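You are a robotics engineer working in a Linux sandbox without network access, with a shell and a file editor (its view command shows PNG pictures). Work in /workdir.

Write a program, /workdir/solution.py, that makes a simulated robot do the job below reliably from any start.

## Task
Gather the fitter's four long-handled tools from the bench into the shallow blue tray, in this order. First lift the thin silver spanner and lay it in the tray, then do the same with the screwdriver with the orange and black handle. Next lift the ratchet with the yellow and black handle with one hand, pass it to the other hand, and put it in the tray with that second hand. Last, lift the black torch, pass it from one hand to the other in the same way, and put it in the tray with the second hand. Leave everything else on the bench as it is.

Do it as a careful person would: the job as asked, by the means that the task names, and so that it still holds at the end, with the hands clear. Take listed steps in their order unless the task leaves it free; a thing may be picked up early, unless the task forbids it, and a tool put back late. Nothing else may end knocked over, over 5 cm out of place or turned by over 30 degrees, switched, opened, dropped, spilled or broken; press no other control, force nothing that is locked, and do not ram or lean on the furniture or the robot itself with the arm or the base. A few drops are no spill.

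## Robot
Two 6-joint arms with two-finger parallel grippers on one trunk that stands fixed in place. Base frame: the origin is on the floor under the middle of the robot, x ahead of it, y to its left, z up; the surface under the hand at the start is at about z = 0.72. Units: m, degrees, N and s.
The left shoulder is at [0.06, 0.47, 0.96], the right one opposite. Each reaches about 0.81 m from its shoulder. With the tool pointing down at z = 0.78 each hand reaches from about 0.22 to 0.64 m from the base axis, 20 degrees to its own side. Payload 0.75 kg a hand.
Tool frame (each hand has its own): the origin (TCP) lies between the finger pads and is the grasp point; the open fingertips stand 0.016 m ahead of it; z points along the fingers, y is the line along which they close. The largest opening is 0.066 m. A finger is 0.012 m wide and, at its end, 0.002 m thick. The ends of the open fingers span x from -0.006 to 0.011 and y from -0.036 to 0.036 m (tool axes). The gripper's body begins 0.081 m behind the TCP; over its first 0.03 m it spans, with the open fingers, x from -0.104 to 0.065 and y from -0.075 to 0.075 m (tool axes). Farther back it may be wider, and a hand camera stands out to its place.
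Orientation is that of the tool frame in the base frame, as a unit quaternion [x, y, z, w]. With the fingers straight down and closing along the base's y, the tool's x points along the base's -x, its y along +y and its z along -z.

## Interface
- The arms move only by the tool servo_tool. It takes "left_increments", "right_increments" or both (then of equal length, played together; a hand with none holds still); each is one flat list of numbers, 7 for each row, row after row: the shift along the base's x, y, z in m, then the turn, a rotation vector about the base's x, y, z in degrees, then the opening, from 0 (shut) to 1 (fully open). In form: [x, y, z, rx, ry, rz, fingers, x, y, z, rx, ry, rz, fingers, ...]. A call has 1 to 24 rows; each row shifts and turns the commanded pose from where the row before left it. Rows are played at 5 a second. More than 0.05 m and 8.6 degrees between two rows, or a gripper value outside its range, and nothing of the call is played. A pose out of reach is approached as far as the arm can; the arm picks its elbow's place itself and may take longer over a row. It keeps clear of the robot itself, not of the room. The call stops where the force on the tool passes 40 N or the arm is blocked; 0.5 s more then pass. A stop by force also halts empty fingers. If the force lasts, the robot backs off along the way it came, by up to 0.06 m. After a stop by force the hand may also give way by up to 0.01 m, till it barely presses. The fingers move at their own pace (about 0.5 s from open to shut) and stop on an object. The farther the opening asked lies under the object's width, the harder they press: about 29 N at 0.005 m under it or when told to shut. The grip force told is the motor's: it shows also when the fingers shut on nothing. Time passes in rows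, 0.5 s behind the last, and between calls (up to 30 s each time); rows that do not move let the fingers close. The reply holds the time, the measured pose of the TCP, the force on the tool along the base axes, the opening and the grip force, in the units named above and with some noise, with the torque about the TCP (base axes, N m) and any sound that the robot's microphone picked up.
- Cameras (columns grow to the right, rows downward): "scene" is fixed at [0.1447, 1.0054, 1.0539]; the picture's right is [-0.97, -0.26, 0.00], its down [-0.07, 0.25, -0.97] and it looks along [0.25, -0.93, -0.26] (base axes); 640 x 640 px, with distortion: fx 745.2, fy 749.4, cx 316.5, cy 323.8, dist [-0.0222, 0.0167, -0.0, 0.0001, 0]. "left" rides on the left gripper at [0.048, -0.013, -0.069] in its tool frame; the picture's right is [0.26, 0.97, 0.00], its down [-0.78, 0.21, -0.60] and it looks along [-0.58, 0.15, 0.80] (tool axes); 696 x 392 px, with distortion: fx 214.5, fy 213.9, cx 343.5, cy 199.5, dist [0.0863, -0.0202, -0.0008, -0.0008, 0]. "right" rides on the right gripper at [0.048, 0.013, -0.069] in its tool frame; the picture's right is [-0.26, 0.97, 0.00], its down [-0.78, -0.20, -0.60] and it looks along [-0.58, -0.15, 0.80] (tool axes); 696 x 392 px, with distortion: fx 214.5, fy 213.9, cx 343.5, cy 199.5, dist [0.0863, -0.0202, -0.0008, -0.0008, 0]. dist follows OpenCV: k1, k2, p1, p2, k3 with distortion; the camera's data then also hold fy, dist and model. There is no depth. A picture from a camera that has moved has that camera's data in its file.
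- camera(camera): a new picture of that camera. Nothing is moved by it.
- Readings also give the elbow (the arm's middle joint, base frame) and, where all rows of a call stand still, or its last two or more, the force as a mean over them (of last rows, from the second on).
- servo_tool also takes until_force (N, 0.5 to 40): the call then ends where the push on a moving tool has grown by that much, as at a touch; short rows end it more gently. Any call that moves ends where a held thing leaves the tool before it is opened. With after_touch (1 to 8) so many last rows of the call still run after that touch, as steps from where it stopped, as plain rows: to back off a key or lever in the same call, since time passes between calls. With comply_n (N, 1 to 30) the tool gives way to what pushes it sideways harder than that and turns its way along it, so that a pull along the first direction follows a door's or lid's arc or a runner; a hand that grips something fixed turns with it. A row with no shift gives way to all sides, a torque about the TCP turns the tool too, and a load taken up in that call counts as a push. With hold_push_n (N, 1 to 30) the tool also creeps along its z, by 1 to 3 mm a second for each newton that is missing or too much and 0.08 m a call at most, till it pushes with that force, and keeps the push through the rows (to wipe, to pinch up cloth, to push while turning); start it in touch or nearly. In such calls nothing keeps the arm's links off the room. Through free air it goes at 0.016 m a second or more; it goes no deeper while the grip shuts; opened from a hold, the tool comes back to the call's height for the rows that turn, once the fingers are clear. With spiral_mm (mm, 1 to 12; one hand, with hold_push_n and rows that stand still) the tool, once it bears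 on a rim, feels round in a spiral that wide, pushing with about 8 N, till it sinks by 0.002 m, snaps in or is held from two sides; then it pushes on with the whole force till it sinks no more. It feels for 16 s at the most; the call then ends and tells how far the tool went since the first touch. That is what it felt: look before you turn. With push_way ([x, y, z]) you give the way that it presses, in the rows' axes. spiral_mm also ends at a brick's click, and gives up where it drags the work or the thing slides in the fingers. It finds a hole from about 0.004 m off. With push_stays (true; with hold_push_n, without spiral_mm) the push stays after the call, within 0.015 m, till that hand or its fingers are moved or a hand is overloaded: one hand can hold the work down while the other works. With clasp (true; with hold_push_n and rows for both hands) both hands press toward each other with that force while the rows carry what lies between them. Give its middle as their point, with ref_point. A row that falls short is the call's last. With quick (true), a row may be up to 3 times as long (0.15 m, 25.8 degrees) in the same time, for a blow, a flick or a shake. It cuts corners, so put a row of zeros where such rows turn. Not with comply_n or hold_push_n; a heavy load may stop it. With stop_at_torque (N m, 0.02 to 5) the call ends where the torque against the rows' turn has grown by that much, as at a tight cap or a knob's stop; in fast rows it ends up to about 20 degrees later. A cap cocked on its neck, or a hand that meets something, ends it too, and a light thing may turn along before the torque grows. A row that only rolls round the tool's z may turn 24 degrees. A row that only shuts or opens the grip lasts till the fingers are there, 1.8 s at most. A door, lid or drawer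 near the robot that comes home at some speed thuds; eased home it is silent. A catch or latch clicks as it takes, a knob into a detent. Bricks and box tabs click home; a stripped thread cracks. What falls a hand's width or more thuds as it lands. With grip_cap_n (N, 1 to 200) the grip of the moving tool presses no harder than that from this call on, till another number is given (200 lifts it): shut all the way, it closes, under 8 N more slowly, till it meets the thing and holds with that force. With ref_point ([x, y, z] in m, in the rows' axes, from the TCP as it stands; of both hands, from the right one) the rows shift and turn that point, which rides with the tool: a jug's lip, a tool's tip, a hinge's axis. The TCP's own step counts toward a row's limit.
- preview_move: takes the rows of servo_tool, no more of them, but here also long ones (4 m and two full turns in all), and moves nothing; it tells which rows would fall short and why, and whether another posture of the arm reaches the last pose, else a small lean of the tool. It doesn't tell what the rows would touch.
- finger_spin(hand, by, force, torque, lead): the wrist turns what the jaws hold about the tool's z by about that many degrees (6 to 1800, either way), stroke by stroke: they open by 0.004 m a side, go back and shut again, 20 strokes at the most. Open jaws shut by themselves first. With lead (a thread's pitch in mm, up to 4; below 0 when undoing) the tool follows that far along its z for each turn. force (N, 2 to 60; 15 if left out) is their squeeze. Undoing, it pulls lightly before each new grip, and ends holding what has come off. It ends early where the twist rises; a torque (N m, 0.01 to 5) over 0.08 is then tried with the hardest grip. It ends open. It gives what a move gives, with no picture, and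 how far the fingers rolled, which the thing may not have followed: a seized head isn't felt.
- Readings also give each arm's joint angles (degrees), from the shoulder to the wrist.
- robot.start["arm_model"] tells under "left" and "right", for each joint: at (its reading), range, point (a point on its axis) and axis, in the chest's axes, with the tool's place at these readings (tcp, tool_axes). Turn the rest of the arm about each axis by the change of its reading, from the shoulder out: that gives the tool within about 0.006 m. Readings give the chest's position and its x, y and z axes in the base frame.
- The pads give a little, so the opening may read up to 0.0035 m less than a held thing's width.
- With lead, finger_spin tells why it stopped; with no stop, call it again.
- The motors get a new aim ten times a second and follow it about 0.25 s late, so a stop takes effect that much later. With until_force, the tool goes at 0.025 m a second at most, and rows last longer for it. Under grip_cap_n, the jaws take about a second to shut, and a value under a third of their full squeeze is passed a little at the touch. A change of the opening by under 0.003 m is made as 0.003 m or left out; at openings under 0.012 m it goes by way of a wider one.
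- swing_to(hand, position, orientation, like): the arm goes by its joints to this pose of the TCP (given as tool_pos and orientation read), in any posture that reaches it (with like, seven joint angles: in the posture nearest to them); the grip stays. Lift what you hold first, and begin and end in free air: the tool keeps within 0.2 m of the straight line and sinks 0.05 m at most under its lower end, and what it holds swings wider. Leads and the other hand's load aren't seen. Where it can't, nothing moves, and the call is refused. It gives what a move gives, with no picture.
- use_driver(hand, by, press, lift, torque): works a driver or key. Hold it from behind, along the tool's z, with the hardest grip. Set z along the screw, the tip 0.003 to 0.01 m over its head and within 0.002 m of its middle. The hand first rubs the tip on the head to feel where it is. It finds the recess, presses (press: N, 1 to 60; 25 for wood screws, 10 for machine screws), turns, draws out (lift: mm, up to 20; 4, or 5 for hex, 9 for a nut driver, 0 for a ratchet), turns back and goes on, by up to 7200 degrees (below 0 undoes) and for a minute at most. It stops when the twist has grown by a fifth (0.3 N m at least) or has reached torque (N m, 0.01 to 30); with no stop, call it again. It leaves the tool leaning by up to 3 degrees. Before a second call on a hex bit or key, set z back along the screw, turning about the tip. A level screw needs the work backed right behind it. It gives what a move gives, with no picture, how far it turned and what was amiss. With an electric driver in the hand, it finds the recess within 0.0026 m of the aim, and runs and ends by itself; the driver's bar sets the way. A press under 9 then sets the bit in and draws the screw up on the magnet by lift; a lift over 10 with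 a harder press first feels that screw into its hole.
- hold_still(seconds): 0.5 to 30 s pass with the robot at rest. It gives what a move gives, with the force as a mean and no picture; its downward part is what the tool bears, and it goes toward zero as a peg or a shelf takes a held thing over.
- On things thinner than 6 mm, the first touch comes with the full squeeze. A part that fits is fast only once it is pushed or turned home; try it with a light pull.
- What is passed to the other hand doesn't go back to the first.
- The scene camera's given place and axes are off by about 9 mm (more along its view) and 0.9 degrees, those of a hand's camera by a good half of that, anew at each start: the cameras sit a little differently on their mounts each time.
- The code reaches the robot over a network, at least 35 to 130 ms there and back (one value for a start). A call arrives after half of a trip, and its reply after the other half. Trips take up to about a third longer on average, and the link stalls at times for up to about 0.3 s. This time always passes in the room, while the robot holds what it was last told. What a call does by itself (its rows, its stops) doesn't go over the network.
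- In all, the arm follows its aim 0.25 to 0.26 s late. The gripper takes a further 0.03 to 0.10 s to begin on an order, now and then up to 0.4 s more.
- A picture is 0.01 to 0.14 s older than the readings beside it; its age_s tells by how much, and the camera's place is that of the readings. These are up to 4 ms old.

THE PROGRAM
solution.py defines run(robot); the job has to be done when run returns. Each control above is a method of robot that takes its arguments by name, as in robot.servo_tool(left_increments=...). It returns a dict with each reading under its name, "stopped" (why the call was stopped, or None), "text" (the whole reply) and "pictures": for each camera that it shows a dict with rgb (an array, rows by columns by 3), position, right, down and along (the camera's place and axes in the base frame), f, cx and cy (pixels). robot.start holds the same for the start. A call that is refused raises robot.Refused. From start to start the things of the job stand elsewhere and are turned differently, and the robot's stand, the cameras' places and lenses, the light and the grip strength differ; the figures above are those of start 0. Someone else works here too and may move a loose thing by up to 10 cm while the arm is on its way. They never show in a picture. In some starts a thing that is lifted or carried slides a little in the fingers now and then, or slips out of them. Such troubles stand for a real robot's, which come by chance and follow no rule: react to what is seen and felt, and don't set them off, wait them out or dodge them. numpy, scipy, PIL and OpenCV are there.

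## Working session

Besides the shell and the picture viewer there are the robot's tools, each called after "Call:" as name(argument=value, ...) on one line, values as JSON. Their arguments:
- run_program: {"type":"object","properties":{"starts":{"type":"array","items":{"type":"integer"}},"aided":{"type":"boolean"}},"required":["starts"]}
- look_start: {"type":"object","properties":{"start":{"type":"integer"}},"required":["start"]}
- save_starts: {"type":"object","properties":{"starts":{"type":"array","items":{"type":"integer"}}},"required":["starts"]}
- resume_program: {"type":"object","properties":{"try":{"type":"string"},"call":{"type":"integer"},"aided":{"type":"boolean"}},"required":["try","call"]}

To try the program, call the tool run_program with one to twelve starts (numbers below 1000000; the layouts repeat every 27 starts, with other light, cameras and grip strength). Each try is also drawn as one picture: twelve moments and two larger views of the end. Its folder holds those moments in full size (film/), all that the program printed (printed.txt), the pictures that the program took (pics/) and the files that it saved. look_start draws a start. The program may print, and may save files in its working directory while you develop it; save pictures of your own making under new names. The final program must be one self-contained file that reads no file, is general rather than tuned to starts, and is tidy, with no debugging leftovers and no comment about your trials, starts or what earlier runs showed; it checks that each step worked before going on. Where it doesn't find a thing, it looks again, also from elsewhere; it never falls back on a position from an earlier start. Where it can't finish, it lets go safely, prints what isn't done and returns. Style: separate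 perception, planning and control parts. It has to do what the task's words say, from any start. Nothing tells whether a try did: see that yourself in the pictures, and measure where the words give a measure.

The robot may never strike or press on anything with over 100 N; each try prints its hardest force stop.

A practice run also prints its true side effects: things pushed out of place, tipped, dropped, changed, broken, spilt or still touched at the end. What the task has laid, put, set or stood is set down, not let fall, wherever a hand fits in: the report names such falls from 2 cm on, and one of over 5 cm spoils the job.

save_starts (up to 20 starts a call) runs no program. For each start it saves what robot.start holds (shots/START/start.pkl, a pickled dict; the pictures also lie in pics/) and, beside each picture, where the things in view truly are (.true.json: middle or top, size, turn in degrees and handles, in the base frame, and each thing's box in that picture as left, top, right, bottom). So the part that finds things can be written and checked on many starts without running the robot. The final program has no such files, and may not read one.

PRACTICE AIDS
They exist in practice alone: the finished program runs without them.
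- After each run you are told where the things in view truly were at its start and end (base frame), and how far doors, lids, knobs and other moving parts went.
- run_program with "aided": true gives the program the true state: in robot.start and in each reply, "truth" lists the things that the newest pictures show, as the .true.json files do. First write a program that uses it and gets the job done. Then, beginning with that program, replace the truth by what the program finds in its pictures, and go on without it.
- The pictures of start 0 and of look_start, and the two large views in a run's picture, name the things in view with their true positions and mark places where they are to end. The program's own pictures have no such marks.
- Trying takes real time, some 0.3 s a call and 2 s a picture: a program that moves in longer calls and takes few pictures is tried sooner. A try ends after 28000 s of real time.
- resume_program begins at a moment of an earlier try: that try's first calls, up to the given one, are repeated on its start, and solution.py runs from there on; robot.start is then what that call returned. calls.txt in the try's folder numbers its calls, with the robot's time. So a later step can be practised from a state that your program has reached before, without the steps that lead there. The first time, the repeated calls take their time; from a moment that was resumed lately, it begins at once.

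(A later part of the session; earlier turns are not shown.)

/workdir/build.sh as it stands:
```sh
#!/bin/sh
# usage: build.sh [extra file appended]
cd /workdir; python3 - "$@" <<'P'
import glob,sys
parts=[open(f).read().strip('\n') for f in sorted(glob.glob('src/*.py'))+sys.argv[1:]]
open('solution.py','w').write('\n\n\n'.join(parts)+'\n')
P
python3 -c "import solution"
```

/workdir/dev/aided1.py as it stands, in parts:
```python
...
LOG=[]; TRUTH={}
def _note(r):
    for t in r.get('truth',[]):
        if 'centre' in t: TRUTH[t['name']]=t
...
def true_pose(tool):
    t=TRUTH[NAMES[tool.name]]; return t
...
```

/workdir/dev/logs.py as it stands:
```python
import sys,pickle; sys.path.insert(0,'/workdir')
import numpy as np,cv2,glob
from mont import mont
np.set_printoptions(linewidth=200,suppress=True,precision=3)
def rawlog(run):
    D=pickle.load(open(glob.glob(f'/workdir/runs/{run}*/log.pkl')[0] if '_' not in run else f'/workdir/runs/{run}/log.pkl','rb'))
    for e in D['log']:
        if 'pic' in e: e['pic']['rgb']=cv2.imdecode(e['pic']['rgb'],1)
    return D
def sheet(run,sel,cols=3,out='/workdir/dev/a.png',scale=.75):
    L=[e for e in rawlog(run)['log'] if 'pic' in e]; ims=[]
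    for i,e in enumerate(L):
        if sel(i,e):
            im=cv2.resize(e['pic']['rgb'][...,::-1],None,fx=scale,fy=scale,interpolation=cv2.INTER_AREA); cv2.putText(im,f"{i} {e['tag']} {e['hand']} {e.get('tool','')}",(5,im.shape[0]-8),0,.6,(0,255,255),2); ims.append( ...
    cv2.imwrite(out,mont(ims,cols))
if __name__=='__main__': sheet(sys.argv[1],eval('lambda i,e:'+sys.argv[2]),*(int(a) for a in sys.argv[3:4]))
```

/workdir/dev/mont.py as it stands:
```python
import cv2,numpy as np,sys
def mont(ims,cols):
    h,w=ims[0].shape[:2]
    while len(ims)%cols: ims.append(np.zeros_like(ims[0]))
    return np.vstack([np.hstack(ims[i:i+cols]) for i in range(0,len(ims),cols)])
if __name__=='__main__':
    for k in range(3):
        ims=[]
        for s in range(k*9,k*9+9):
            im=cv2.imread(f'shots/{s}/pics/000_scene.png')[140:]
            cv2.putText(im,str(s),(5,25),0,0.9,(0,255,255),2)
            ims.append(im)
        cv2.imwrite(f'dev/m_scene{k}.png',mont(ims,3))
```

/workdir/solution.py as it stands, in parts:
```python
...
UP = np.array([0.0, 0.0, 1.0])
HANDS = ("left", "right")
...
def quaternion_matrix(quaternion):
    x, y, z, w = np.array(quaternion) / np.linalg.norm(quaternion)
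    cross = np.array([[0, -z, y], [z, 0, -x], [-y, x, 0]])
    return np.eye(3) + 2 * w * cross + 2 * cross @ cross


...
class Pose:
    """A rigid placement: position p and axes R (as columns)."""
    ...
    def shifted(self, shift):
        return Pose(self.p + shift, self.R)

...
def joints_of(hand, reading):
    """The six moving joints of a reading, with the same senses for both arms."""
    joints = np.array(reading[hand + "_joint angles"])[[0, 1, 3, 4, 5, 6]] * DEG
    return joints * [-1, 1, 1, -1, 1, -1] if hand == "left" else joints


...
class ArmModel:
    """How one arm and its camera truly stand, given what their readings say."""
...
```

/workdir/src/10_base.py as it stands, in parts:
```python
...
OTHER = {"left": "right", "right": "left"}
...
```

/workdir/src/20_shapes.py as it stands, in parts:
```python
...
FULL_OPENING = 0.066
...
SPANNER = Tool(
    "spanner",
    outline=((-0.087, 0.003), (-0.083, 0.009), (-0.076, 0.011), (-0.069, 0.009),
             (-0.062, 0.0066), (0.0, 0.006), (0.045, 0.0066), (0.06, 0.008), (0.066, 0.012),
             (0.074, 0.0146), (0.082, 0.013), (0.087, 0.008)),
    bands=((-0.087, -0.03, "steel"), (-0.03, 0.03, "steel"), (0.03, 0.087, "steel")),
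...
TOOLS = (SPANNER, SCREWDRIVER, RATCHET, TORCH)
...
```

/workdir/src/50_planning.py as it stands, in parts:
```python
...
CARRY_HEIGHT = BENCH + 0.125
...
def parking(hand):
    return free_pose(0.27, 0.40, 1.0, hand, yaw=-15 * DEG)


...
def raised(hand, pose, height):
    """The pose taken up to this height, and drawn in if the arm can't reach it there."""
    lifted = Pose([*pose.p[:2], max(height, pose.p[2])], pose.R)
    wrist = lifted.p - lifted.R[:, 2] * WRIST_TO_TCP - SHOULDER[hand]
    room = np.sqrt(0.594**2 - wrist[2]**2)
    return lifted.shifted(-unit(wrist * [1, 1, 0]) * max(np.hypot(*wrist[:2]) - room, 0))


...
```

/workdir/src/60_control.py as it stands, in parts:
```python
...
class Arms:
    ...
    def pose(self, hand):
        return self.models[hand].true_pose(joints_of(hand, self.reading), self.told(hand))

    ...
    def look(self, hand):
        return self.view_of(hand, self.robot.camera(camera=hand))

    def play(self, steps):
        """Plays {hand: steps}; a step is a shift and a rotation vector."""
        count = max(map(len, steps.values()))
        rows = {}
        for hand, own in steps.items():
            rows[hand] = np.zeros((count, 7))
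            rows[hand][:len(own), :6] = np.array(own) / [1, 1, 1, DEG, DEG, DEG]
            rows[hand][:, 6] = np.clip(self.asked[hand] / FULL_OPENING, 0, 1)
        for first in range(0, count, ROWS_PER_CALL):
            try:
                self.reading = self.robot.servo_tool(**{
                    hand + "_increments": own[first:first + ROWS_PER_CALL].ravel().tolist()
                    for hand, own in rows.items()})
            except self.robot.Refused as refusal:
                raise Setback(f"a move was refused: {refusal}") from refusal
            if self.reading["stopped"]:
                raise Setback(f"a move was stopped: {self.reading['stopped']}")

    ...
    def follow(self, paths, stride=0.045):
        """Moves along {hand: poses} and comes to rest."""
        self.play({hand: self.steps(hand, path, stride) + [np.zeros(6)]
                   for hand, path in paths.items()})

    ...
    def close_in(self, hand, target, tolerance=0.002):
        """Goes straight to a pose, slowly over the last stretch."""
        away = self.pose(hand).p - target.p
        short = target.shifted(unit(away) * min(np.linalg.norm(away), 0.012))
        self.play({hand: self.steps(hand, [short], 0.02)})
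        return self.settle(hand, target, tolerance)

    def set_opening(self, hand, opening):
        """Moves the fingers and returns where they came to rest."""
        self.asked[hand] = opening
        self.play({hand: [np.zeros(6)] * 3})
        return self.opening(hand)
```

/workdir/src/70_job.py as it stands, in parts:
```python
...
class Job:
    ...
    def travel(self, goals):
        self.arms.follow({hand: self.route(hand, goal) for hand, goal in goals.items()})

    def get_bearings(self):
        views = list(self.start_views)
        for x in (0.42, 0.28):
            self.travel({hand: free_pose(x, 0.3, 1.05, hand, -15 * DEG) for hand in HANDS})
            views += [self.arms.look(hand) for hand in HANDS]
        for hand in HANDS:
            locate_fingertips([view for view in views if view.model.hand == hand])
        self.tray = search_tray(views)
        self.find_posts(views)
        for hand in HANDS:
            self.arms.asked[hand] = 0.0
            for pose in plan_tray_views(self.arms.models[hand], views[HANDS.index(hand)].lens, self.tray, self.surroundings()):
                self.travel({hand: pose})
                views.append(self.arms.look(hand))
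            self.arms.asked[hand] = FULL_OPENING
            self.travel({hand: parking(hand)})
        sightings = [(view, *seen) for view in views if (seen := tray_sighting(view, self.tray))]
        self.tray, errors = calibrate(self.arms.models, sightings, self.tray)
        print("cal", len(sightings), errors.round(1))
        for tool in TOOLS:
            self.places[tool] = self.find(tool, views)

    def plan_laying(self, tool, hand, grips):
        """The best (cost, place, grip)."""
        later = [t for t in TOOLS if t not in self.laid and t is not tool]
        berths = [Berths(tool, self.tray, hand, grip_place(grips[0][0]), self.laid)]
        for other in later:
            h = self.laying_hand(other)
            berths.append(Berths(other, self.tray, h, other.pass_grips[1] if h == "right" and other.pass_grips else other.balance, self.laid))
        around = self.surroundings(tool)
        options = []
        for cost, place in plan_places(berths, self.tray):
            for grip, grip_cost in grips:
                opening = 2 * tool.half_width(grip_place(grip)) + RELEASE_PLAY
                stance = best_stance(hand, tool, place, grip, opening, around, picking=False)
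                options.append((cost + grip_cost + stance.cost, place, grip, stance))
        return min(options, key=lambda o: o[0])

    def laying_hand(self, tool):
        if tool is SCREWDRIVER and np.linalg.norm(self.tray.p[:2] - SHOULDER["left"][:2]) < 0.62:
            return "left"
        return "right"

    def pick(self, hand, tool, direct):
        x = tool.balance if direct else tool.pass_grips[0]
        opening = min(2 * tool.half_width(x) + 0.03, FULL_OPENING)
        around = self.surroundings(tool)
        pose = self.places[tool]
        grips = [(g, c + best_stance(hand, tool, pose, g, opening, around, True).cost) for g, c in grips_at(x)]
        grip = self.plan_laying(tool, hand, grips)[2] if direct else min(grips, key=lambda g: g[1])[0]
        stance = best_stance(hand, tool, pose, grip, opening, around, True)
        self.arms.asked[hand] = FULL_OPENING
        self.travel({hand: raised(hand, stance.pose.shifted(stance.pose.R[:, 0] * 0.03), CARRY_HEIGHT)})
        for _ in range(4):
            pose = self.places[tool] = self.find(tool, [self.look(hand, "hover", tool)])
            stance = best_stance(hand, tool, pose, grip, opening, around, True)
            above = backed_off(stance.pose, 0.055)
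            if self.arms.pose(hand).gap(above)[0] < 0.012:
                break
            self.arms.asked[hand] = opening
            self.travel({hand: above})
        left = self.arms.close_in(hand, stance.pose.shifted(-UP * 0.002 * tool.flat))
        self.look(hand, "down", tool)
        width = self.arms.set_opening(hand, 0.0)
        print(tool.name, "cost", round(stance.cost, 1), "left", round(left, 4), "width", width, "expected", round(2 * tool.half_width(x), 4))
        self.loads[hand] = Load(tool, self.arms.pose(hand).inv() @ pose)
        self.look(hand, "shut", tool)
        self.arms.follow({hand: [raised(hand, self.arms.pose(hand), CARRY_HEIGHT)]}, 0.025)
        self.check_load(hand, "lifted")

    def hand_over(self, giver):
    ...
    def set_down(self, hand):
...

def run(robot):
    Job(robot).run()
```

View /workdir/dev/a.png

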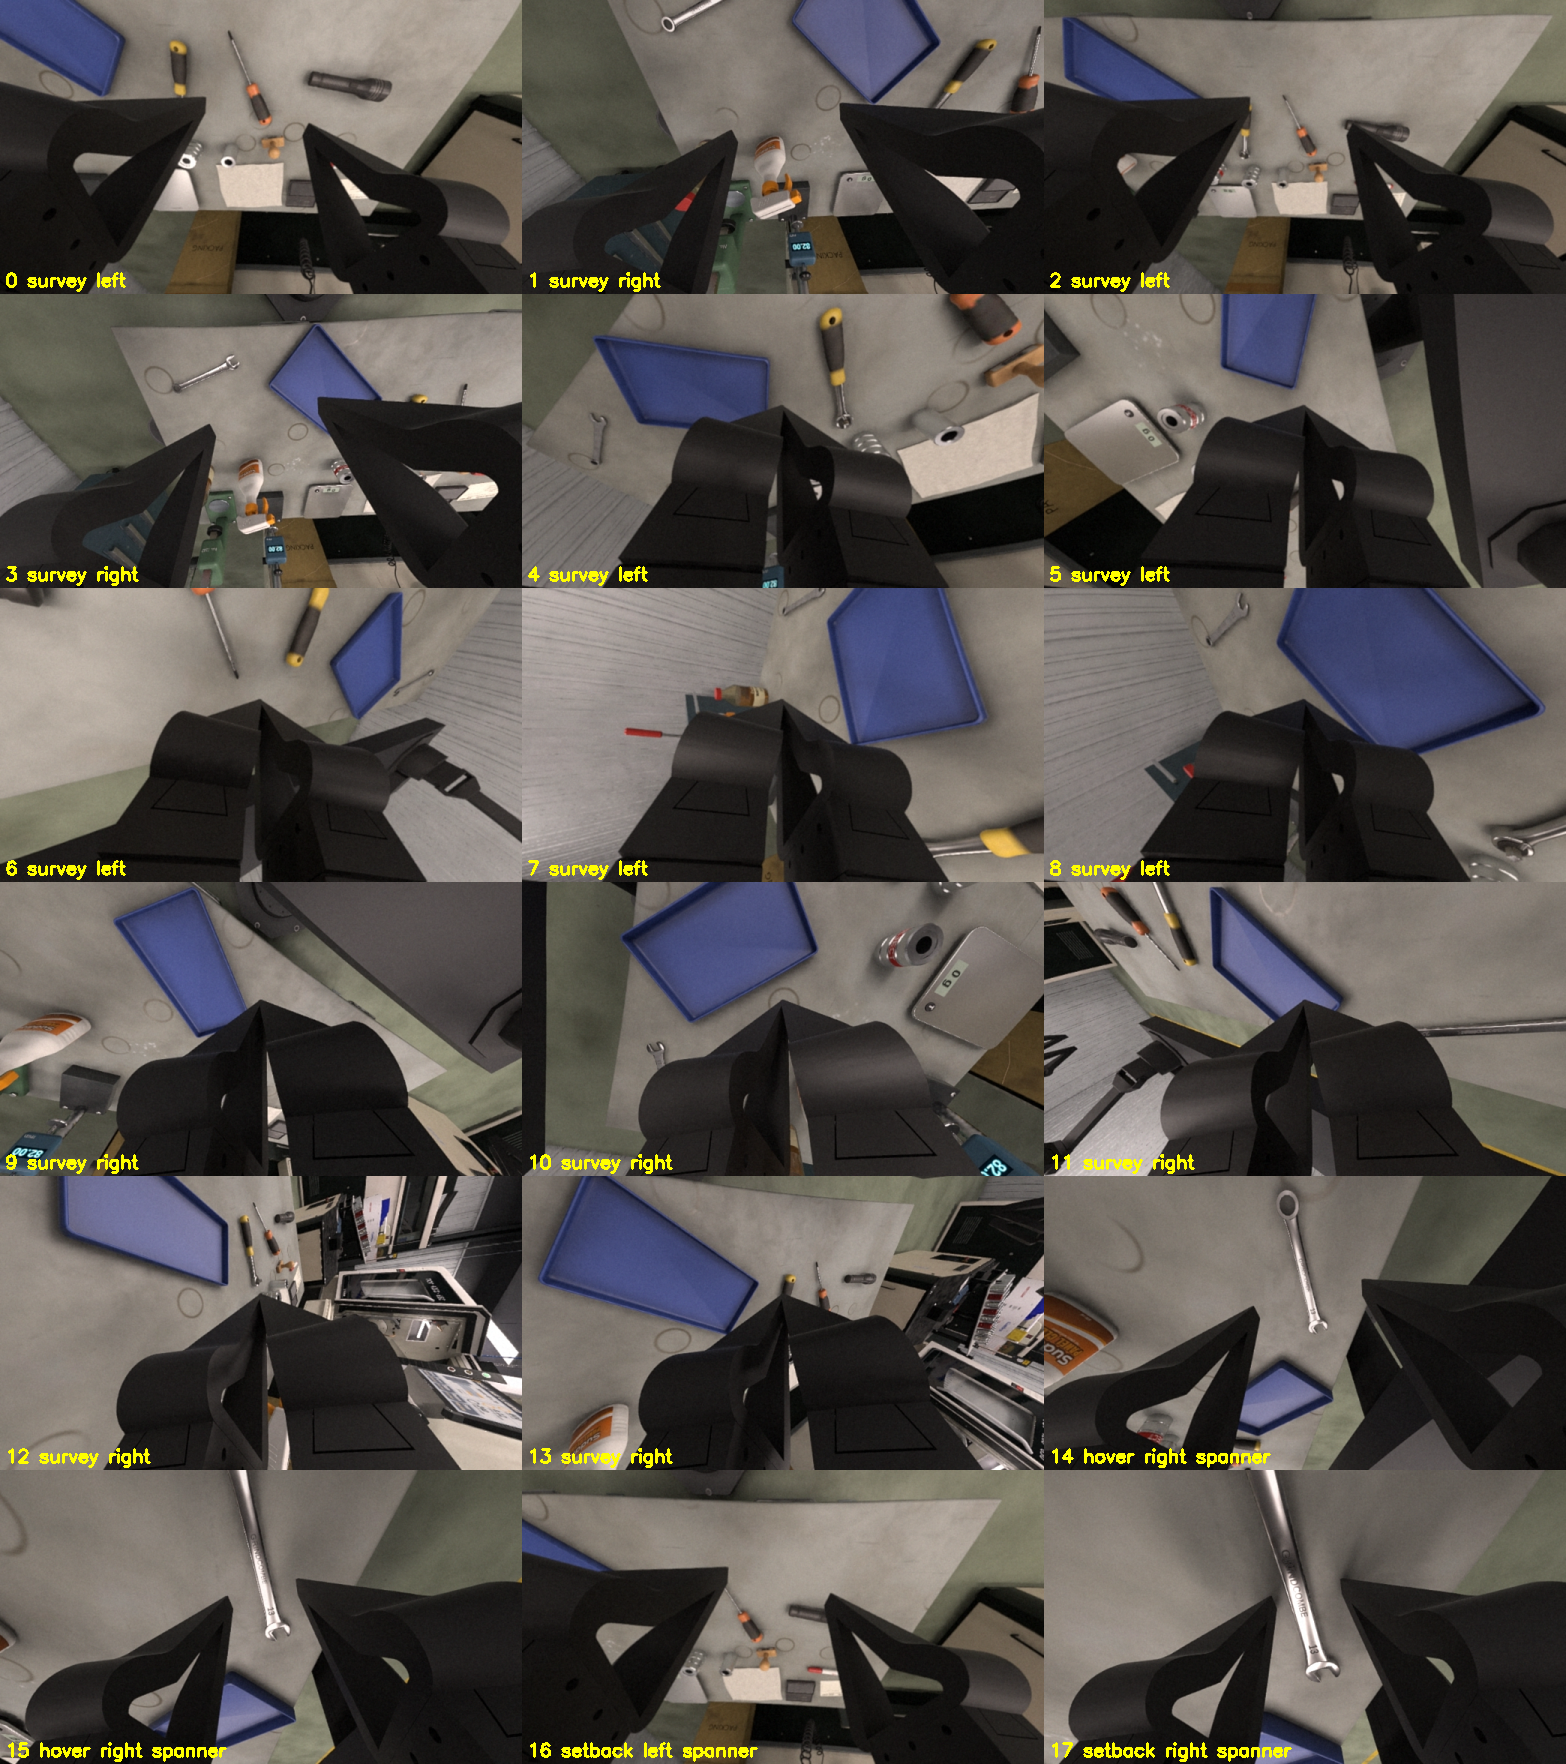

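```bash
cd /workdir; python3 - <<'E'
p='dev/aided1.py'; s=open(p).read()
s=s.replace('''def run(robot):
    _note(robot.start); j=Job(robot)''','''class Spy:
    def __init__(s,robot): s.r=robot; s.start=robot.start; s.Refused=robot.Refused
    def __getattr__(s,n):
        def f(**kw):
            r=getattr(s.r,n)(**kw)
            if n!='camera': LOG.append(dict(tag='call',name=n,kw=kw,reading={k:x for k,x in r.items() if k not in('pictures','truth')},where=[f.name for f in __import__('traceback').extract_stack()[-6:-1]]))
            return r
        return f
def run(robot):
    _note(robot.start); j=Job(Spy(robot))''')
open(p,'w').write(s)
p='src/60_control.py'; s=open(p).read()
s=s.replace('def play(self, steps):','def play(self, steps, **options):').replace('self.robot.servo_tool(**{','self.robot.servo_tool(**options, **{')
s=s.replace('''    def set_opening(''','''    def touch_down(self, hand):
        """Lets the hand creep on until it bears lightly on what is under it."""
        self.play({hand: [np.zeros(6)] * 6}, hold_push_n=2)

    def set_opening(''')
open(p,'w').write(s)
p='src/70_job.py'; s=open(p).read()
s=s.replace('''        left = self.arms.close_in(hand, stance.pose.shifted(-UP * 0.002 * tool.flat))
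''','''        left = self.arms.close_in(hand, stance.pose.shifted(UP * 0.003 * tool.flat))
        if tool.flat:
            self.arms.touch_down(hand)
''')
open(p,'w').write(s)
E
cat > dev/calls.py <<'E'
from logs import *
from solution import *
def show(run,a=0,b=9999):
    D=rawlog(run); M={h:ArmModel(h,D['start']) for h in HANDS}
    for h in HANDS: M[h].offsets=D['models'][h][0]; M[h].mount=Pose(*D['models'][h][1:])
    for i,e in enumerate(D['log']):
        if not a<=i<b: continue
        r=e['reading']
        if e['tag']!='call': print(i,'   pic',e['tag'],e['hand']); continue
        for h in HANDS:
            k=e['kw'].get(h+'_increments')
            if k is None: continue
            k=np.reshape(k,(-1,7)); P=M[h].true_pose(joints_of(h,r),Pose(r[h+'_tool_pos'],quaternion_matrix(r[h+'_orientation'])))
            print(i,round(r['time'],1),[w for w in e['where'] if w not in('play','f','run')][-2:],h[0],len(k),'d',(k[:,:3].sum(0)*1000).round().astype(int),k[:,3:6].sum(0).round(1),'p',(P.p*1000).round(1),'F',np.round(r[h+'_force']).astype(int),'o',r[h+'_opening'],(r['stopped'] or '')[:150])
if __name__=='__main__': show(sys.argv[1],*map(int,sys.argv[2:]))
E
./build.sh dev/aided1.py
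```

```text
(no output)
```

Call:
run_program(starts=[0], aided=true)

```text
start 0: the program ran to its end; ended at 73 s after 43 calls; force stops 0; side effects: spanner was let fall 5 cm into its place; picture: runs/008_start0/film.png
truly, at the start (base frame, m): spanner middle [0.32, -0.409, 0.724], turned 111.0 degrees; work tray top [0.369, -0.113, 0.722], turned 51.0 degrees; cross screwdriver middle [0.466, 0.277, 0.735], turned -156.0 degrees; ratchet middle [0.49, 0.113, 0.736], turned -14.0 degrees; work tray middle [0.369, -0.113, 0.731], turned 51.0 degrees; torch middle [0.464, 0.488, 0.742], turned 80.0 degrees; rubber stamp middle [0.622, 0.34, 0.759], turned -80.0 degrees; cleaner spray bottle trigger middle [0.596, -0.283, 0.9], turned to -0.0 degrees (shut 0.0, open 20.0); metal sleeve middle [0.652, 0.22, 0.755], turned -90.0 degrees; grooved bush middle [0.65, 0.11, 0.756], turned -90.0 degrees; cleaner spray bottle middle [0.612, -0.31, 0.832], turned -60.0 degrees; red-taped reject bush middle [0.63, -0.01, 0.756], turned -90.0 degrees; right bench drawer middle [0.395, -0.207, 0.594], slid to 0.0 (shut 0.0, open 0.34); left bench drawer middle [0.395, 0.387, 0.594], slid to 0.0 (shut 0.0, open 0.34); marker pen middle [0.705, 0.55, 0.729], turned -96.0 degrees
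truly, at the end (base frame, m): spanner middle [0.304, -0.414, 0.724], turned 109.0 degrees; work tray top [0.369, -0.113, 0.722], turned 51.0 degrees; cross screwdriver middle [0.466, 0.277, 0.735], turned -156.0 degrees; ratchet middle [0.49, 0.113, 0.736], turned -14.0 degrees; work tray middle [0.369, -0.113, 0.731], turned 51.0 degrees; torch middle [0.464, 0.488, 0.742], turned 80.0 degrees; cleaner spray bottle trigger middle [0.596, -0.283, 0.9], turned to -0.0 degrees (shut 0.0, open 20.0); cleaner spray bottle middle [0.612, -0.31, 0.832], turned -60.0 degrees; way oil bottle middle [0.622, -0.48, 0.811], turned -90.0 degrees; right bench drawer middle [0.395, -0.207, 0.594], slid to 0.0 (shut 0.0, open 0.34); oil bottle cap middle [0.622, -0.48, 0.897], turned -90.0 degrees; left bench drawer middle [0.395, 0.387, 0.594], slid to 0.0 (shut 0.0, open 0.34); rubber stamp middle [0.622, 0.34, 0.759], turned -80.0 degrees
truly, parts that move: cleaner spray bottle trigger turns from 0 (shut) to 20 (open) degrees: -0 at the start, -0 to -0 on the way, -0 at the end; right bench drawer slides from 0 (shut) to 340 (open) mm: 0 at the start, 0 to 0 on the way, 0 at the end; left bench drawer slides from 0 (shut) to 340 (open) mm: 0 at the start, 0 to 0 on the way, 0 at the end; gauge plunger slides from 0 (shut) to 14 (open) mm: -0 at the start, -0 to -0 on the way, -0 at the end; press ram slides from 0 (shut) to 19 (open) mm: 0 at the start, 0 to 0 on the way, 0 at the end; press lever turns from 0 (shut) to 58 (open) degrees: -0 at the start, -0 to -0 on the way, -0 at the end; parts scale tare button slides from 0 (shut) to 2 (open) mm: -0 at the start, -0 to -0 on the way, -0 at the end
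cal 13 [0.5 0.3 0.4 0.3 0.5 2.9 0.5 0.4 0.4 0.4 0.9 1.5 0.7]
spanner cost 0.0 left 0.0005 width 0.0126 expected 0.0121
SETBACK a move was stopped: stopped in row 6 (right hand): the held thing left the tool; the commanded pose is now the measured one 72.4
```

```bash
cd /workdir/dev; python3 calls.py 008_start0 29; python3 logs.py 008_start0 'i>=15'
```

```text
29 56.9 ['travel', 'follow'] r 9 d [ -40 -296    3] [-33.4  -0.7  -5.9] p [ 270.9 -387.8 1018.6] F [10  4  2] o 0.066 
30 63.7 ['travel', 'follow'] r 22 d [  56  -42 -172] [-5.9  1.6 99.6] p [ 327.9 -434.4  849.1] F [0 0 6] o 0.066 
31    pic hover right
32 65.1 ['travel', 'follow'] r 4 d [ -9  30 -57] [-0.3 -0.4  0.2] p [ 319.8 -407.4  790.9] F [ 3 -1  6] o 0.042 
33    pic hover right
34 66.1 ['pick', 'close_in'] r 2 d [ -1   3 -40] [0.5 0.1 0.3] p [ 319.8 -406.6  751.7] F [3 0 6] o 0.042 
35 67.1 ['close_in', 'settle'] r 2 d [ -1   1 -13] [0.2 0.1 0.3] p [ 318.6 -406.   738.6] F [ 3 -1  7] o 0.042 
36 68.8 ['pick', 'touch_down'] r 6 d [0 0 0] [0. 0. 0.] p [ 318.2 -405.8  737. ] F [ 2 -1 13] o 0.042 
37    pic down right
38 70.2 ['pick', 'set_opening'] r 3 d [0 0 0] [0. 0. 0.] p [ 317.2 -405.7  737.1] F [-5 -1 14] o 0.0126 
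39    pic shut right
40 72.4 ['pick', 'follow'] r 6 d [  2  -4 107] [-1.2 -0.4 -0.8] p [ 311.4 -406.3  834.5] F [-4 -1 -2] o 0.0 stopped in row 6 (right hand): the held thing left the tool; the commanded pose is now the measured one
41    pic setback left
42    pic setback right
```

View /workdir/dev/a.png

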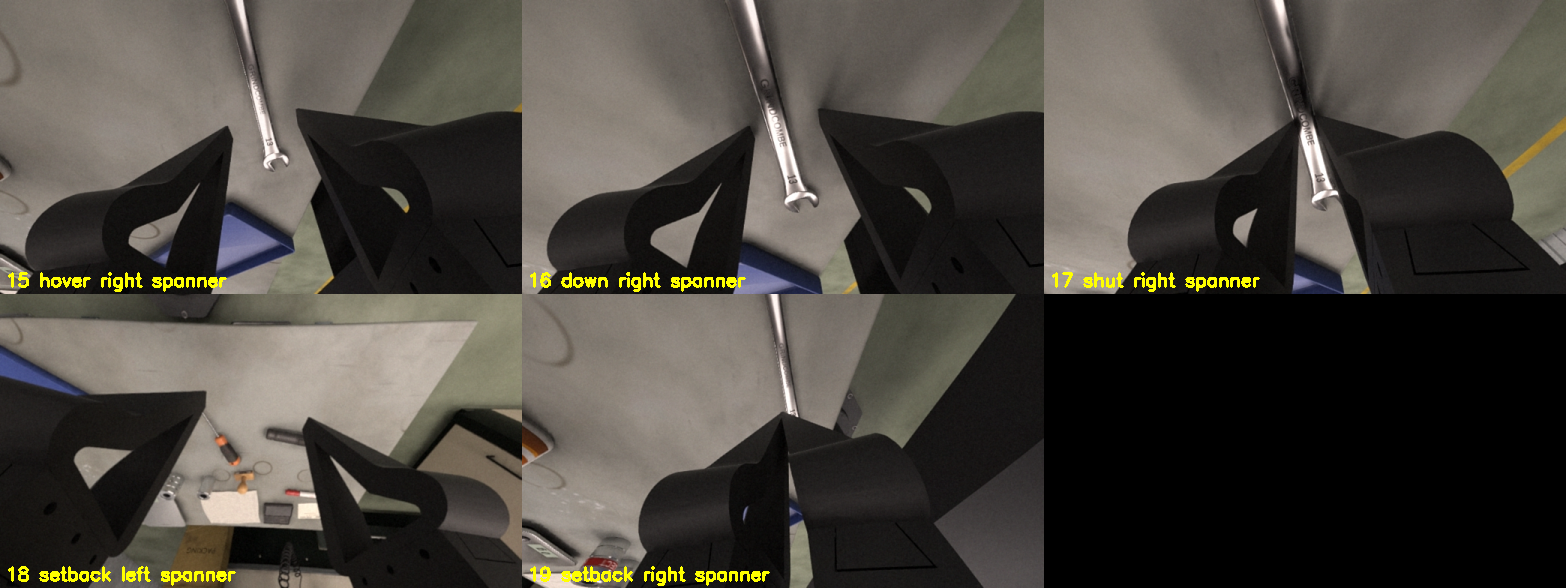

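```bash
cd /workdir; python3 - <<'E'
p='src/70_job.py'; s=open(p).read()
a=s.index('        for tool in TOOLS:\n            hand = "right" if tool is SPANNER'); b=s.index('def run(robot)')
s=s[:a]+'''        for tool in TOOLS:
            for attempt in range(3):
                hand = "right" if tool is SPANNER else "left"
                direct = self.laying_hand(tool) == hand
                try:
                    self.pick(hand, tool, direct)
                    if not direct:
                        self.hand_over(hand)
                        hand = OTHER[hand]
                    self.set_down(hand)
                    break
                except Setback as reason:
                    print("SETBACK", str(reason)[20:110], self.arms.reading["time"])
                    for h in HANDS:
                        self.look(h, "setback", tool)
                    self.loads.clear()
                    for h in HANDS:
                        self.arms.set_opening(h, FULL_OPENING)
                        self.arms.follow({h: [raised(h, self.arms.pose(h), CARRY_HEIGHT)]})
                        self.travel({h: parking(h)})
                        self.look(h, "setback", tool)
                    self.places[tool] = self.find(tool, [])
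            self.travel({hand: parking(hand)})


'''+s[b:]
open(p,'w').write(s)
E
./build.sh dev/aided1.py
```

```text
(no output)
```

Call:
run_program(starts=[0,13], aided=true)

```text
start 0: the program ran to its end; ended at 304 s after 223 calls; force stops 2, the hardest at 40 N; side effects: none; picture: runs/009_start0/film.png
truly, at the start (base frame, m): spanner middle [0.32, -0.409, 0.724], turned 111.0 degrees; work tray top [0.369, -0.113, 0.722], turned 51.0 degrees; cross screwdriver middle [0.466, 0.277, 0.735], turned -156.0 degrees; ratchet middle [0.49, 0.113, 0.736], turned -14.0 degrees; work tray middle [0.369, -0.113, 0.731], turned 51.0 degrees; torch middle [0.464, 0.488, 0.742], turned 80.0 degrees; rubber stamp middle [0.622, 0.34, 0.759], turned -80.0 degrees; cleaner spray bottle trigger middle [0.596, -0.283, 0.9], turned to -0.0 degrees (shut 0.0, open 20.0); metal sleeve middle [0.652, 0.22, 0.755], turned -90.0 degrees; grooved bush middle [0.65, 0.11, 0.756], turned -90.0 degrees; cleaner spray bottle middle [0.612, -0.31, 0.832], turned -60.0 degrees; red-taped reject bush middle [0.63, -0.01, 0.756], turned -90.0 degrees; right bench drawer middle [0.395, -0.207, 0.594], slid to 0.0 (shut 0.0, open 0.34); left bench drawer middle [0.395, 0.387, 0.594], slid to 0.0 (shut 0.0, open 0.34); marker pen middle [0.705, 0.55, 0.729], turned -96.0 degrees
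truly, at the end (base frame, m): spanner middle [0.411, -0.107, 0.728], turned 48.0 degrees; work tray top [0.379, -0.123, 0.722], turned 51.0 degrees; cross screwdriver middle [0.399, -0.161, 0.732], turned -128.0 degrees; ratchet middle [0.334, -0.067, 0.746], turned -121.0 degrees; work tray middle [0.379, -0.123, 0.731], turned 51.0 degrees; torch middle [0.379, -0.074, 0.739], turned -129.0 degrees; cleaner spray bottle trigger middle [0.596, -0.283, 0.9], turned to -0.0 degrees (shut 0.0, open 20.0); oil bottle cap middle [0.622, -0.48, 0.897], turned -90.0 degrees; cleaner spray bottle middle [0.612, -0.31, 0.832], turned -60.0 degrees; way oil bottle middle [0.622, -0.48, 0.811], turned -90.0 degrees; left bench drawer middle [0.395, 0.387, 0.594], slid to 0.0 (shut 0.0, open 0.34); rubber stamp middle [0.622, 0.34, 0.759], turned -80.0 degrees
truly, parts that move: cleaner spray bottle trigger turns from 0 (shut) to 20 (open) degrees: -0 at the start, -0 to -0 on the way, -0 at the end; right bench drawer slides from 0 (shut) to 340 (open) mm: 0 at the start, 0 to 0 on the way, 0 at the end; left bench drawer slides from 0 (shut) to 340 (open) mm: 0 at the start, 0 to 0 on the way, 0 at the end; gauge plunger slides from 0 (shut) to 14 (open) mm: -0 at the start, -0 to -0 on the way, -0 at the end; press ram slides from 0 (shut) to 19 (open) mm: 0 at the start, 0 to 0 on the way, 0 at the end; press lever turns from 0 (shut) to 58 (open) degrees: -0 at the start, -0 to -0 on the way, -0 at the end; parts scale tare button slides from 0 (shut) to 2 (open) mm: -0 at the start, -0 to -0 on the way, -0 at the end
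cal 13 [0.6 0.3 0.4 0.3 0.5 3.1 0.5 0.4 0.4 0.4 0.8 1.6 0.7]
spanner cost 0.0 left 0.0009 width 0.0126 expected 0.0121
   lifted 0.0126 dc [2. 5. 0.] dh [ 3.  3. 13.] yaw 1 tilt 1 pitch 0
   overtray 0.0126 dc [ 3.  4. -2.] dh [ 4.  1. 11.] yaw 0 tilt 3 pitch -2
   overtray 0.0126 dc [ 2.  5. -3.] dh [ 4.  2. 10.] yaw 0 tilt 0 pitch 0
 laid cost 4.6 0.0 left 0.0005 off [-1.  5. -2.] 1
screwdriver cost 0.0 left 0.0016 width 0.0304 expected 0.0327
   lifted 0.0312 dc [ 2.  1. 19.] dh [-15.  -1.   6.] yaw 2 tilt 14 pitch 2
   offered 0.0312 dc [10.  1. 20.] dh [-6. -0.  5.] yaw -16 tilt 86 pitch 0
 pass left 0.0011 width 0.0226 expected 0.0273
   taken 0.0224 dc [-11.  -2. -19.] dh [-38.  -5.  -2.] yaw -16 tilt 86 pitch 0
   overtray 0.021 dc [ -6.   1. -19.] dh [-34.   1.  -3.] yaw 0 tilt 161 pitch 3
   overtray 0.021 dc [ -7.   2. -18.] dh [-35.   1.  -4.] yaw 0 tilt 165 pitch -1
 laid cost 2.0 0.0 left 0.0016 off [ -2.  -2. -22.] 2
SETBACK stopped in row 3 (left hand): the force on the tool passed its limit at 40 N (the readings 159.5
SETBACK stopped in row 3 (left hand): the force on the tool passed its limit at 40 N (the readings 181.7
ratchet cost 1.3 left 0.0016 width 0.0288 expected 0.0278
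   lifted 0.0288 dc [-2.  0. 23.] dh [-5.  0.  4.] yaw 0 tilt 32 pitch -2
   offered 0.0288 dc [ 8.  1. 22.] dh [5. 0. 5.] yaw 27 tilt 86 pitch 0
 pass left 0.0013 width 0.017 expected 0.0224
   taken 0.016 dc [ 10.   3. -23.] dh [-38.   3.  -3.] yaw 25 tilt 91 pitch 0
   overtray 0.016 dc [  8.   2. -23.] dh [-40.   2.  -6.] yaw 1 tilt 156 pitch 3
   overtray 0.016 dc [  8.   2. -22.] dh [-42.   2.  -8.] yaw 0 tilt 163 pitch -1
 laid cost 1.7 0.2 left 0.0007 off [ 8. -4. -1.] 7
torch cost 0.0 left 0.0015 width 0.0264 expected 0.0284
   lifted 0.0264 dc [-0.  4. -3.] dh [26.  3.  1.] yaw -1 tilt 2 pitch 3
   offered 0.0264 dc [-6.  2. -4.] dh [21.  1.  0.] yaw 3 tilt 84 pitch 0
 pass left 0.0007 width 0.0272 expected 0.0284
   taken 0.0272 dc [7. 3. 1.] dh [22.  2. -4.] yaw 3 tilt 85 pitch 0
   overtray 0.027 dc [5. 2. 3.] dh [21.  2. -3.] yaw 2 tilt 168 pitch 7
   overtray 0.027 dc [5. 2. 4.] dh [20.  2. -4.] yaw 3 tilt 171 pitch 3
 laid cost 3.3 0.0 left 0.0017 off [ -1.  -7. -14.] 1

start 13: the program ran to its end; ended at 287 s after 199 calls; force stops 0; side effects: none; picture: runs/009_start13/film.png
truly, at the start (base frame, m): spanner middle [0.292, -0.258, 0.724], turned -155.0 degrees; work tray top [0.358, -0.001, 0.722], turned 177.0 degrees; cross screwdriver middle [0.477, 0.3, 0.735], turned 0.0 degrees; ratchet middle [0.426, 0.176, 0.736], turned 39.0 degrees; work tray middle [0.358, -0.001, 0.731], turned 177.0 degrees; torch middle [0.458, 0.386, 0.742], turned -159.0 degrees; cleaner spray bottle trigger middle [0.601, -0.233, 0.9], turned to -0.0 degrees (shut 0.0, open 20.0); red-taped reject bush middle [0.63, 0.04, 0.756], turned -90.0 degrees; rubber stamp middle [0.627, 0.39, 0.759], turned -80.0 degrees; metal sleeve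 middle [0.657, 0.27, 0.755], turned -90.0 degrees; grooved bush middle [0.65, 0.16, 0.756], turned -90.0 degrees; cleaner spray bottle middle [0.617, -0.26, 0.832], turned -60.0 degrees
truly, at the end (base frame, m): spanner middle [0.388, -0.025, 0.728], turned -2.0 degrees; work tray top [0.355, -0.005, 0.722], turned 175.0 degrees; cross screwdriver middle [0.339, 0.001, 0.739], turned 3.0 degrees; ratchet middle [0.35, -0.047, 0.737], turned 173.0 degrees; work tray middle [0.355, -0.005, 0.731], turned 175.0 degrees; torch middle [0.357, 0.038, 0.74], turned -7.0 degrees; oil bottle cap middle [0.627, -0.43, 0.897], turned -90.0 degrees; cleaner spray bottle trigger middle [0.601, -0.233, 0.9], turned to -0.0 degrees (shut 0.0, open 20.0); way oil bottle middle [0.627, -0.43, 0.811], turned -90.0 degrees; cleaner spray bottle middle [0.617, -0.26, 0.832], turned -60.0 degrees; rubber stamp middle [0.627, 0.39, 0.759], turned -80.0 degrees
truly, parts that move: cleaner spray bottle trigger turns from 0 (shut) to 20 (open) degrees: -0 at the start, -0 to -0 on the way, -0 at the end; gauge plunger slides from 0 (shut) to 14 (open) mm: -0 at the start, -0 to -0 on the way, -0 at the end; press ram slides from 0 (shut) to 19 (open) mm: 0 at the start, 0 to 0 on the way, 0 at the end; press lever turns from 0 (shut) to 58 (open) degrees: -0 at the start, -0 to -0 on the way, -0 at the end; right bench drawer slides from 0 (shut) to 340 (open) mm: 0 at the start, 0 to 0 on the way, 0 at the end; parts scale tare button slides from 0 (shut) to 2 (open) mm: -0 at the start, -0 to -0 on the way, -0 at the end; left bench drawer slides from 0 (shut) to 340 (open) mm: 0 at the start, 0 to 0 on the way, 0 at the end
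cal 16 [0.5 1.2 0.5 0.6 1.  1.6 0.5 0.8 1.8 0.9 0.6 0.6 1.2 1.4 1.4 2.3]
spanner cost 0.0 left 0.0017 width 0.0129 expected 0.0121
   lifted 0.0129 dc [0. 1. 1.] dh [-1.  0. 13.] yaw 0 tilt 1 pitch 2
   overtray 0.0129 dc [-3. -3.  4.] dh [-3. -2. 15.] yaw 0 tilt 8 pitch -3
   overtray 0.0129 dc [-3. -2.  4.] dh [-4. -1. 16.] yaw 0 tilt 8 pitch 0
 laid cost 7.5 0.2 left 0.0046 off [-6. -5. -2.] 0
screwdriver cost 0.0 left 0.0016 width 0.0307 expected 0.03
   lifted 0.0307 dc [-0. -4. -0.] dh [16. -9.  1.] yaw 4 tilt 16 pitch -2
   overtray 0.0307 dc [ 4. -2.  0.] dh [21. -5.  2.] yaw 4 tilt 14 pitch 2
   overtray 0.0303 dc [ 4. -1. -0.] dh [21. -5.  2.] yaw 4 tilt 15 pitch 0
 laid cost 5.4 0.0 left 0.0024 off [-6.  0. -4.] 0
ratchet cost 0.6 left 0.0016 width 0.0289 expected 0.0278
   lifted 0.0289 dc [ 5. -4. 27.] dh [ 7. -4.  7.] yaw 1 tilt 34 pitch 0
SETBACK stopped in row 4 (left hand): the held thing left the tool; the commanded pose is now the  137.2
ratchet cost 0.6 left 0.0018 width 0.0289 expected 0.0278
   lifted 0.0289 dc [ 5. -2. 28.] dh [ 6. -3.  6.] yaw 1 tilt 35 pitch 0
   offered 0.0289 dc [-5.  1. 37.] dh [-4.  0. 14.] yaw 36 tilt 86 pitch 0
 pass left 0.0012 width 0.0152 expected 0.0224
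   taken 0.0133 dc [ -4.   0. -38.] dh [ 40.   1. -10.] yaw 33 tilt 86 pitch 0
   overtray 0.0133 dc [ -1.  -2. -24.] dh [ 40.  -1. -53.] yaw 6 tilt 150 pitch 1
   overtray 0.0133 dc [ -1.  -1. -24.] dh [ 40.  -1. -54.] yaw 6 tilt 148 pitch 0
 laid cost 6.1 0.8 left 0.0018 off [-10.   2. -10.] -4
torch cost 0.0 left 0.0009 width 0.0274 expected 0.0284
   lifted 0.0274 dc [-2. 10. -2.] dh [25.  9.  1.] yaw -2 tilt 3 pitch 6
   offered 0.0274 dc [4. 0. 4.] dh [30. -0.  8.] yaw -5 tilt 85 pitch 0
 pass left 0.0022 width 0.0252 expected 0.0284
   taken 0.0252 dc [-5.  1. -4.] dh [12.  1. -5.] yaw -5 tilt 85 pitch -1
   overtray 0.0252 dc [-4. -1. -6.] dh [12. -1. -5.] yaw 0 tilt 162 pitch 2
   overtray 0.0252 dc [-4. -2. -5.] dh [12. -1. -6.] yaw 0 tilt 159 pitch 4
 laid cost 0.2 0.2 left 0.0012 off [ -7.  -6. -22.] -5
```

View /workdir/runs/009_start13/film.png

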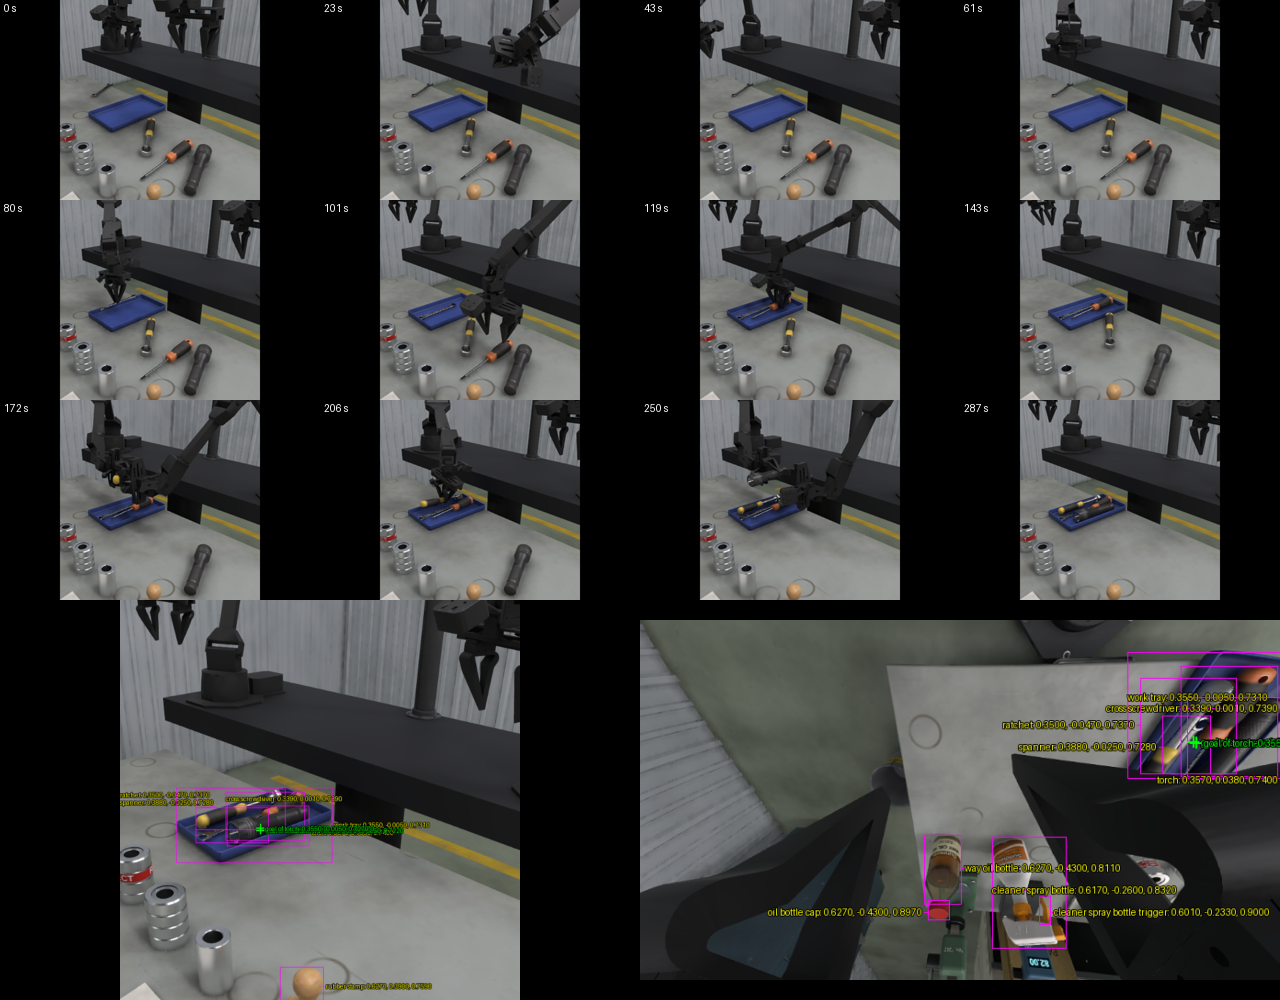

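```bash
cd /workdir/dev; python3 logs.py 009_start13 'e.get("tool") in ("ratchet","torch") and e["tag"] not in ("setback","hover")' 4; python3 calls.py 009_start0 100 135
```

```text
100 152.0 ['travel', 'follow'] l 10 d [ 145 -271 -165] [ 1.4 -2.1  2.3] p [415.7 134.7 843.4] F [-13  14   1] o 0.066 
101    pic hover left
102 153.2 ['travel', 'follow'] l 3 d [ 30 -11 -50] [-0.2  0.5  0. ] p [443.9 123.9 792.5] F [-15  12   4] o 0.058 
103    pic hover left
104 154.8 ['travel', 'follow'] l 5 d [-43 -72   0] [-1.  -1.  21.2] p [403.   51.5 792.5] F [-13  19   3] o 0.058 
105    pic hover left
106 155.8 ['travel', 'follow'] l 2 d [-15  -3   0] [-0.1  0.4 -3.2] p [387.7  50.7 782. ] F [ 11 -14  -3] o 0.058 
107    pic hover left
108 156.8 ['pick', 'close_in'] l 2 d [  0  -1 -32] [-0.9 -0.4 -0.5] p [390.7  45.8 765.4] F [ 4 -4  5] o 0.058 
109 158.2 ['close_in', 'settle'] l 4 d [ -3   3 -27] [ 1.1  0.9 -0.2] p [390.9  44.8 756.1] F [-14  18  22] o 0.0572 
110 159.5 ['close_in', 'settle'] l 3 d [ -3   4 -18] [1.5 1.1 0.5] p [392.6  41.6 756.3] F [ 5 -6  2] o 0.0576 stopped in row 3 (left hand): the force on the tool passed its limit at 40 N (the readings are from after the stop); the commanded pose is now the mea
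111    pic setback left
112    pic setback right
113 161.4 ['<module>', 'set_opening'] l 3 d [0 0 0] [0. 0. 0.] p [392.7  41.7 756.5] F [ 2 -2  1] o 0.0656 
114 162.5 ['<module>', 'follow'] l 3 d [ 0  0 88] [ 0.1 -0.1  0.3] p [390.2  44.3 829.2] F [-1  1 -8] o 0.0656 
115 165.7 ['travel', 'follow'] l 13 d [-120  358  170] [  0.9   1.2 -18.1] p [ 277.   390.9 1024.8] F [12 -7  3] o 0.0656 
116    pic setback left
117 166.9 ['<module>', 'set_opening'] r 3 d [0 0 0] [0. 0. 0.] p [ 275.6 -395.5 1020.6] F [-1 -1 -2] o 0.066 
118 167.8 ['<module>', 'follow'] r 2 d [0 0 0] [-0. -0. -0.] p [ 275.6 -395.5 1020.6] F [-1 -1 -1] o 0.066 
119 168.7 ['travel', 'follow'] r 2 d [ -6  -5 -21] [-0.   2.3  0.2] p [ 270.5 -399.3 1003.3] F [-1  2  6] o 0.066 
120    pic setback right
121 174.2 ['travel', 'follow'] l 24 d [ 100 -242 -126] [   2.2   -0.5 -114.1] p [373.8 156.7 898.5] F [-11  12  -2] o 0.0656 
122 176.9 ['travel', 'follow'] l 11 d [  41 -101  -53] [  1.2   0.4 -47.2] p [415.6  56.  843.6] F [-16  20   0] o 0.0656 
123    pic hover left
124 178.1 ['travel', 'follow'] l 3 d [-28  -7 -51] [-1.1 -1.7 -0.9] p [389.7  47.  796.8] F [ 5 -5  5] o 0.0576 
125    pic hover left
126 179.3 ['pick', 'close_in'] l 3 d [ -1   1 -47] [0.2 0.  0.3] p [389.7  46.5 756.8] F [ 1 -2 11] o 0.0572 
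127 180.5 ['close_in', 'settle'] l 3 d [ -2   2 -19] [0.6 0.4 0.1] p [392.4  43.  756.1] F [-15  21  26] o 0.0566 
128 181.7 ['close_in', 'settle'] l 3 d [ -4   6 -18] [1.6 1.2 0.3] p [392.9  42.3 755.9] F [ 4 -3  2] o 0.0572 stopped in row 3 (left hand): the force on the tool passed its limit at 40 N (the readings are from after the stop); the commanded pose is now the mea
129    pic setback left
130    pic setback right
131 183.6 ['<module>', 'set_opening'] l 3 d [0 0 0] [0. 0. 0.] p [392.8  42.3 756. ] F [ 2 -2  0] o 0.066 
132 184.8 ['<module>', 'follow'] l 3 d [ 0  0 89] [ 0.1 -0.1  0.3] p [389.4  46.1 826.1] F [ -1   1 -10] o 0.066 
133 190.1 ['travel', 'follow'] l 24 d [-83 251 122] [ -1.2  -2.3 113.8] p [311.5 286.  971.7] F [ 11 -10   0] o 0.066 
134 192.9 ['travel', 'follow'] l 11 d [-35 105  51] [-0.1 -0.9 47.8] p [ 278.3  390.7 1026. ] F [12 -6  2] o 0.066 
```

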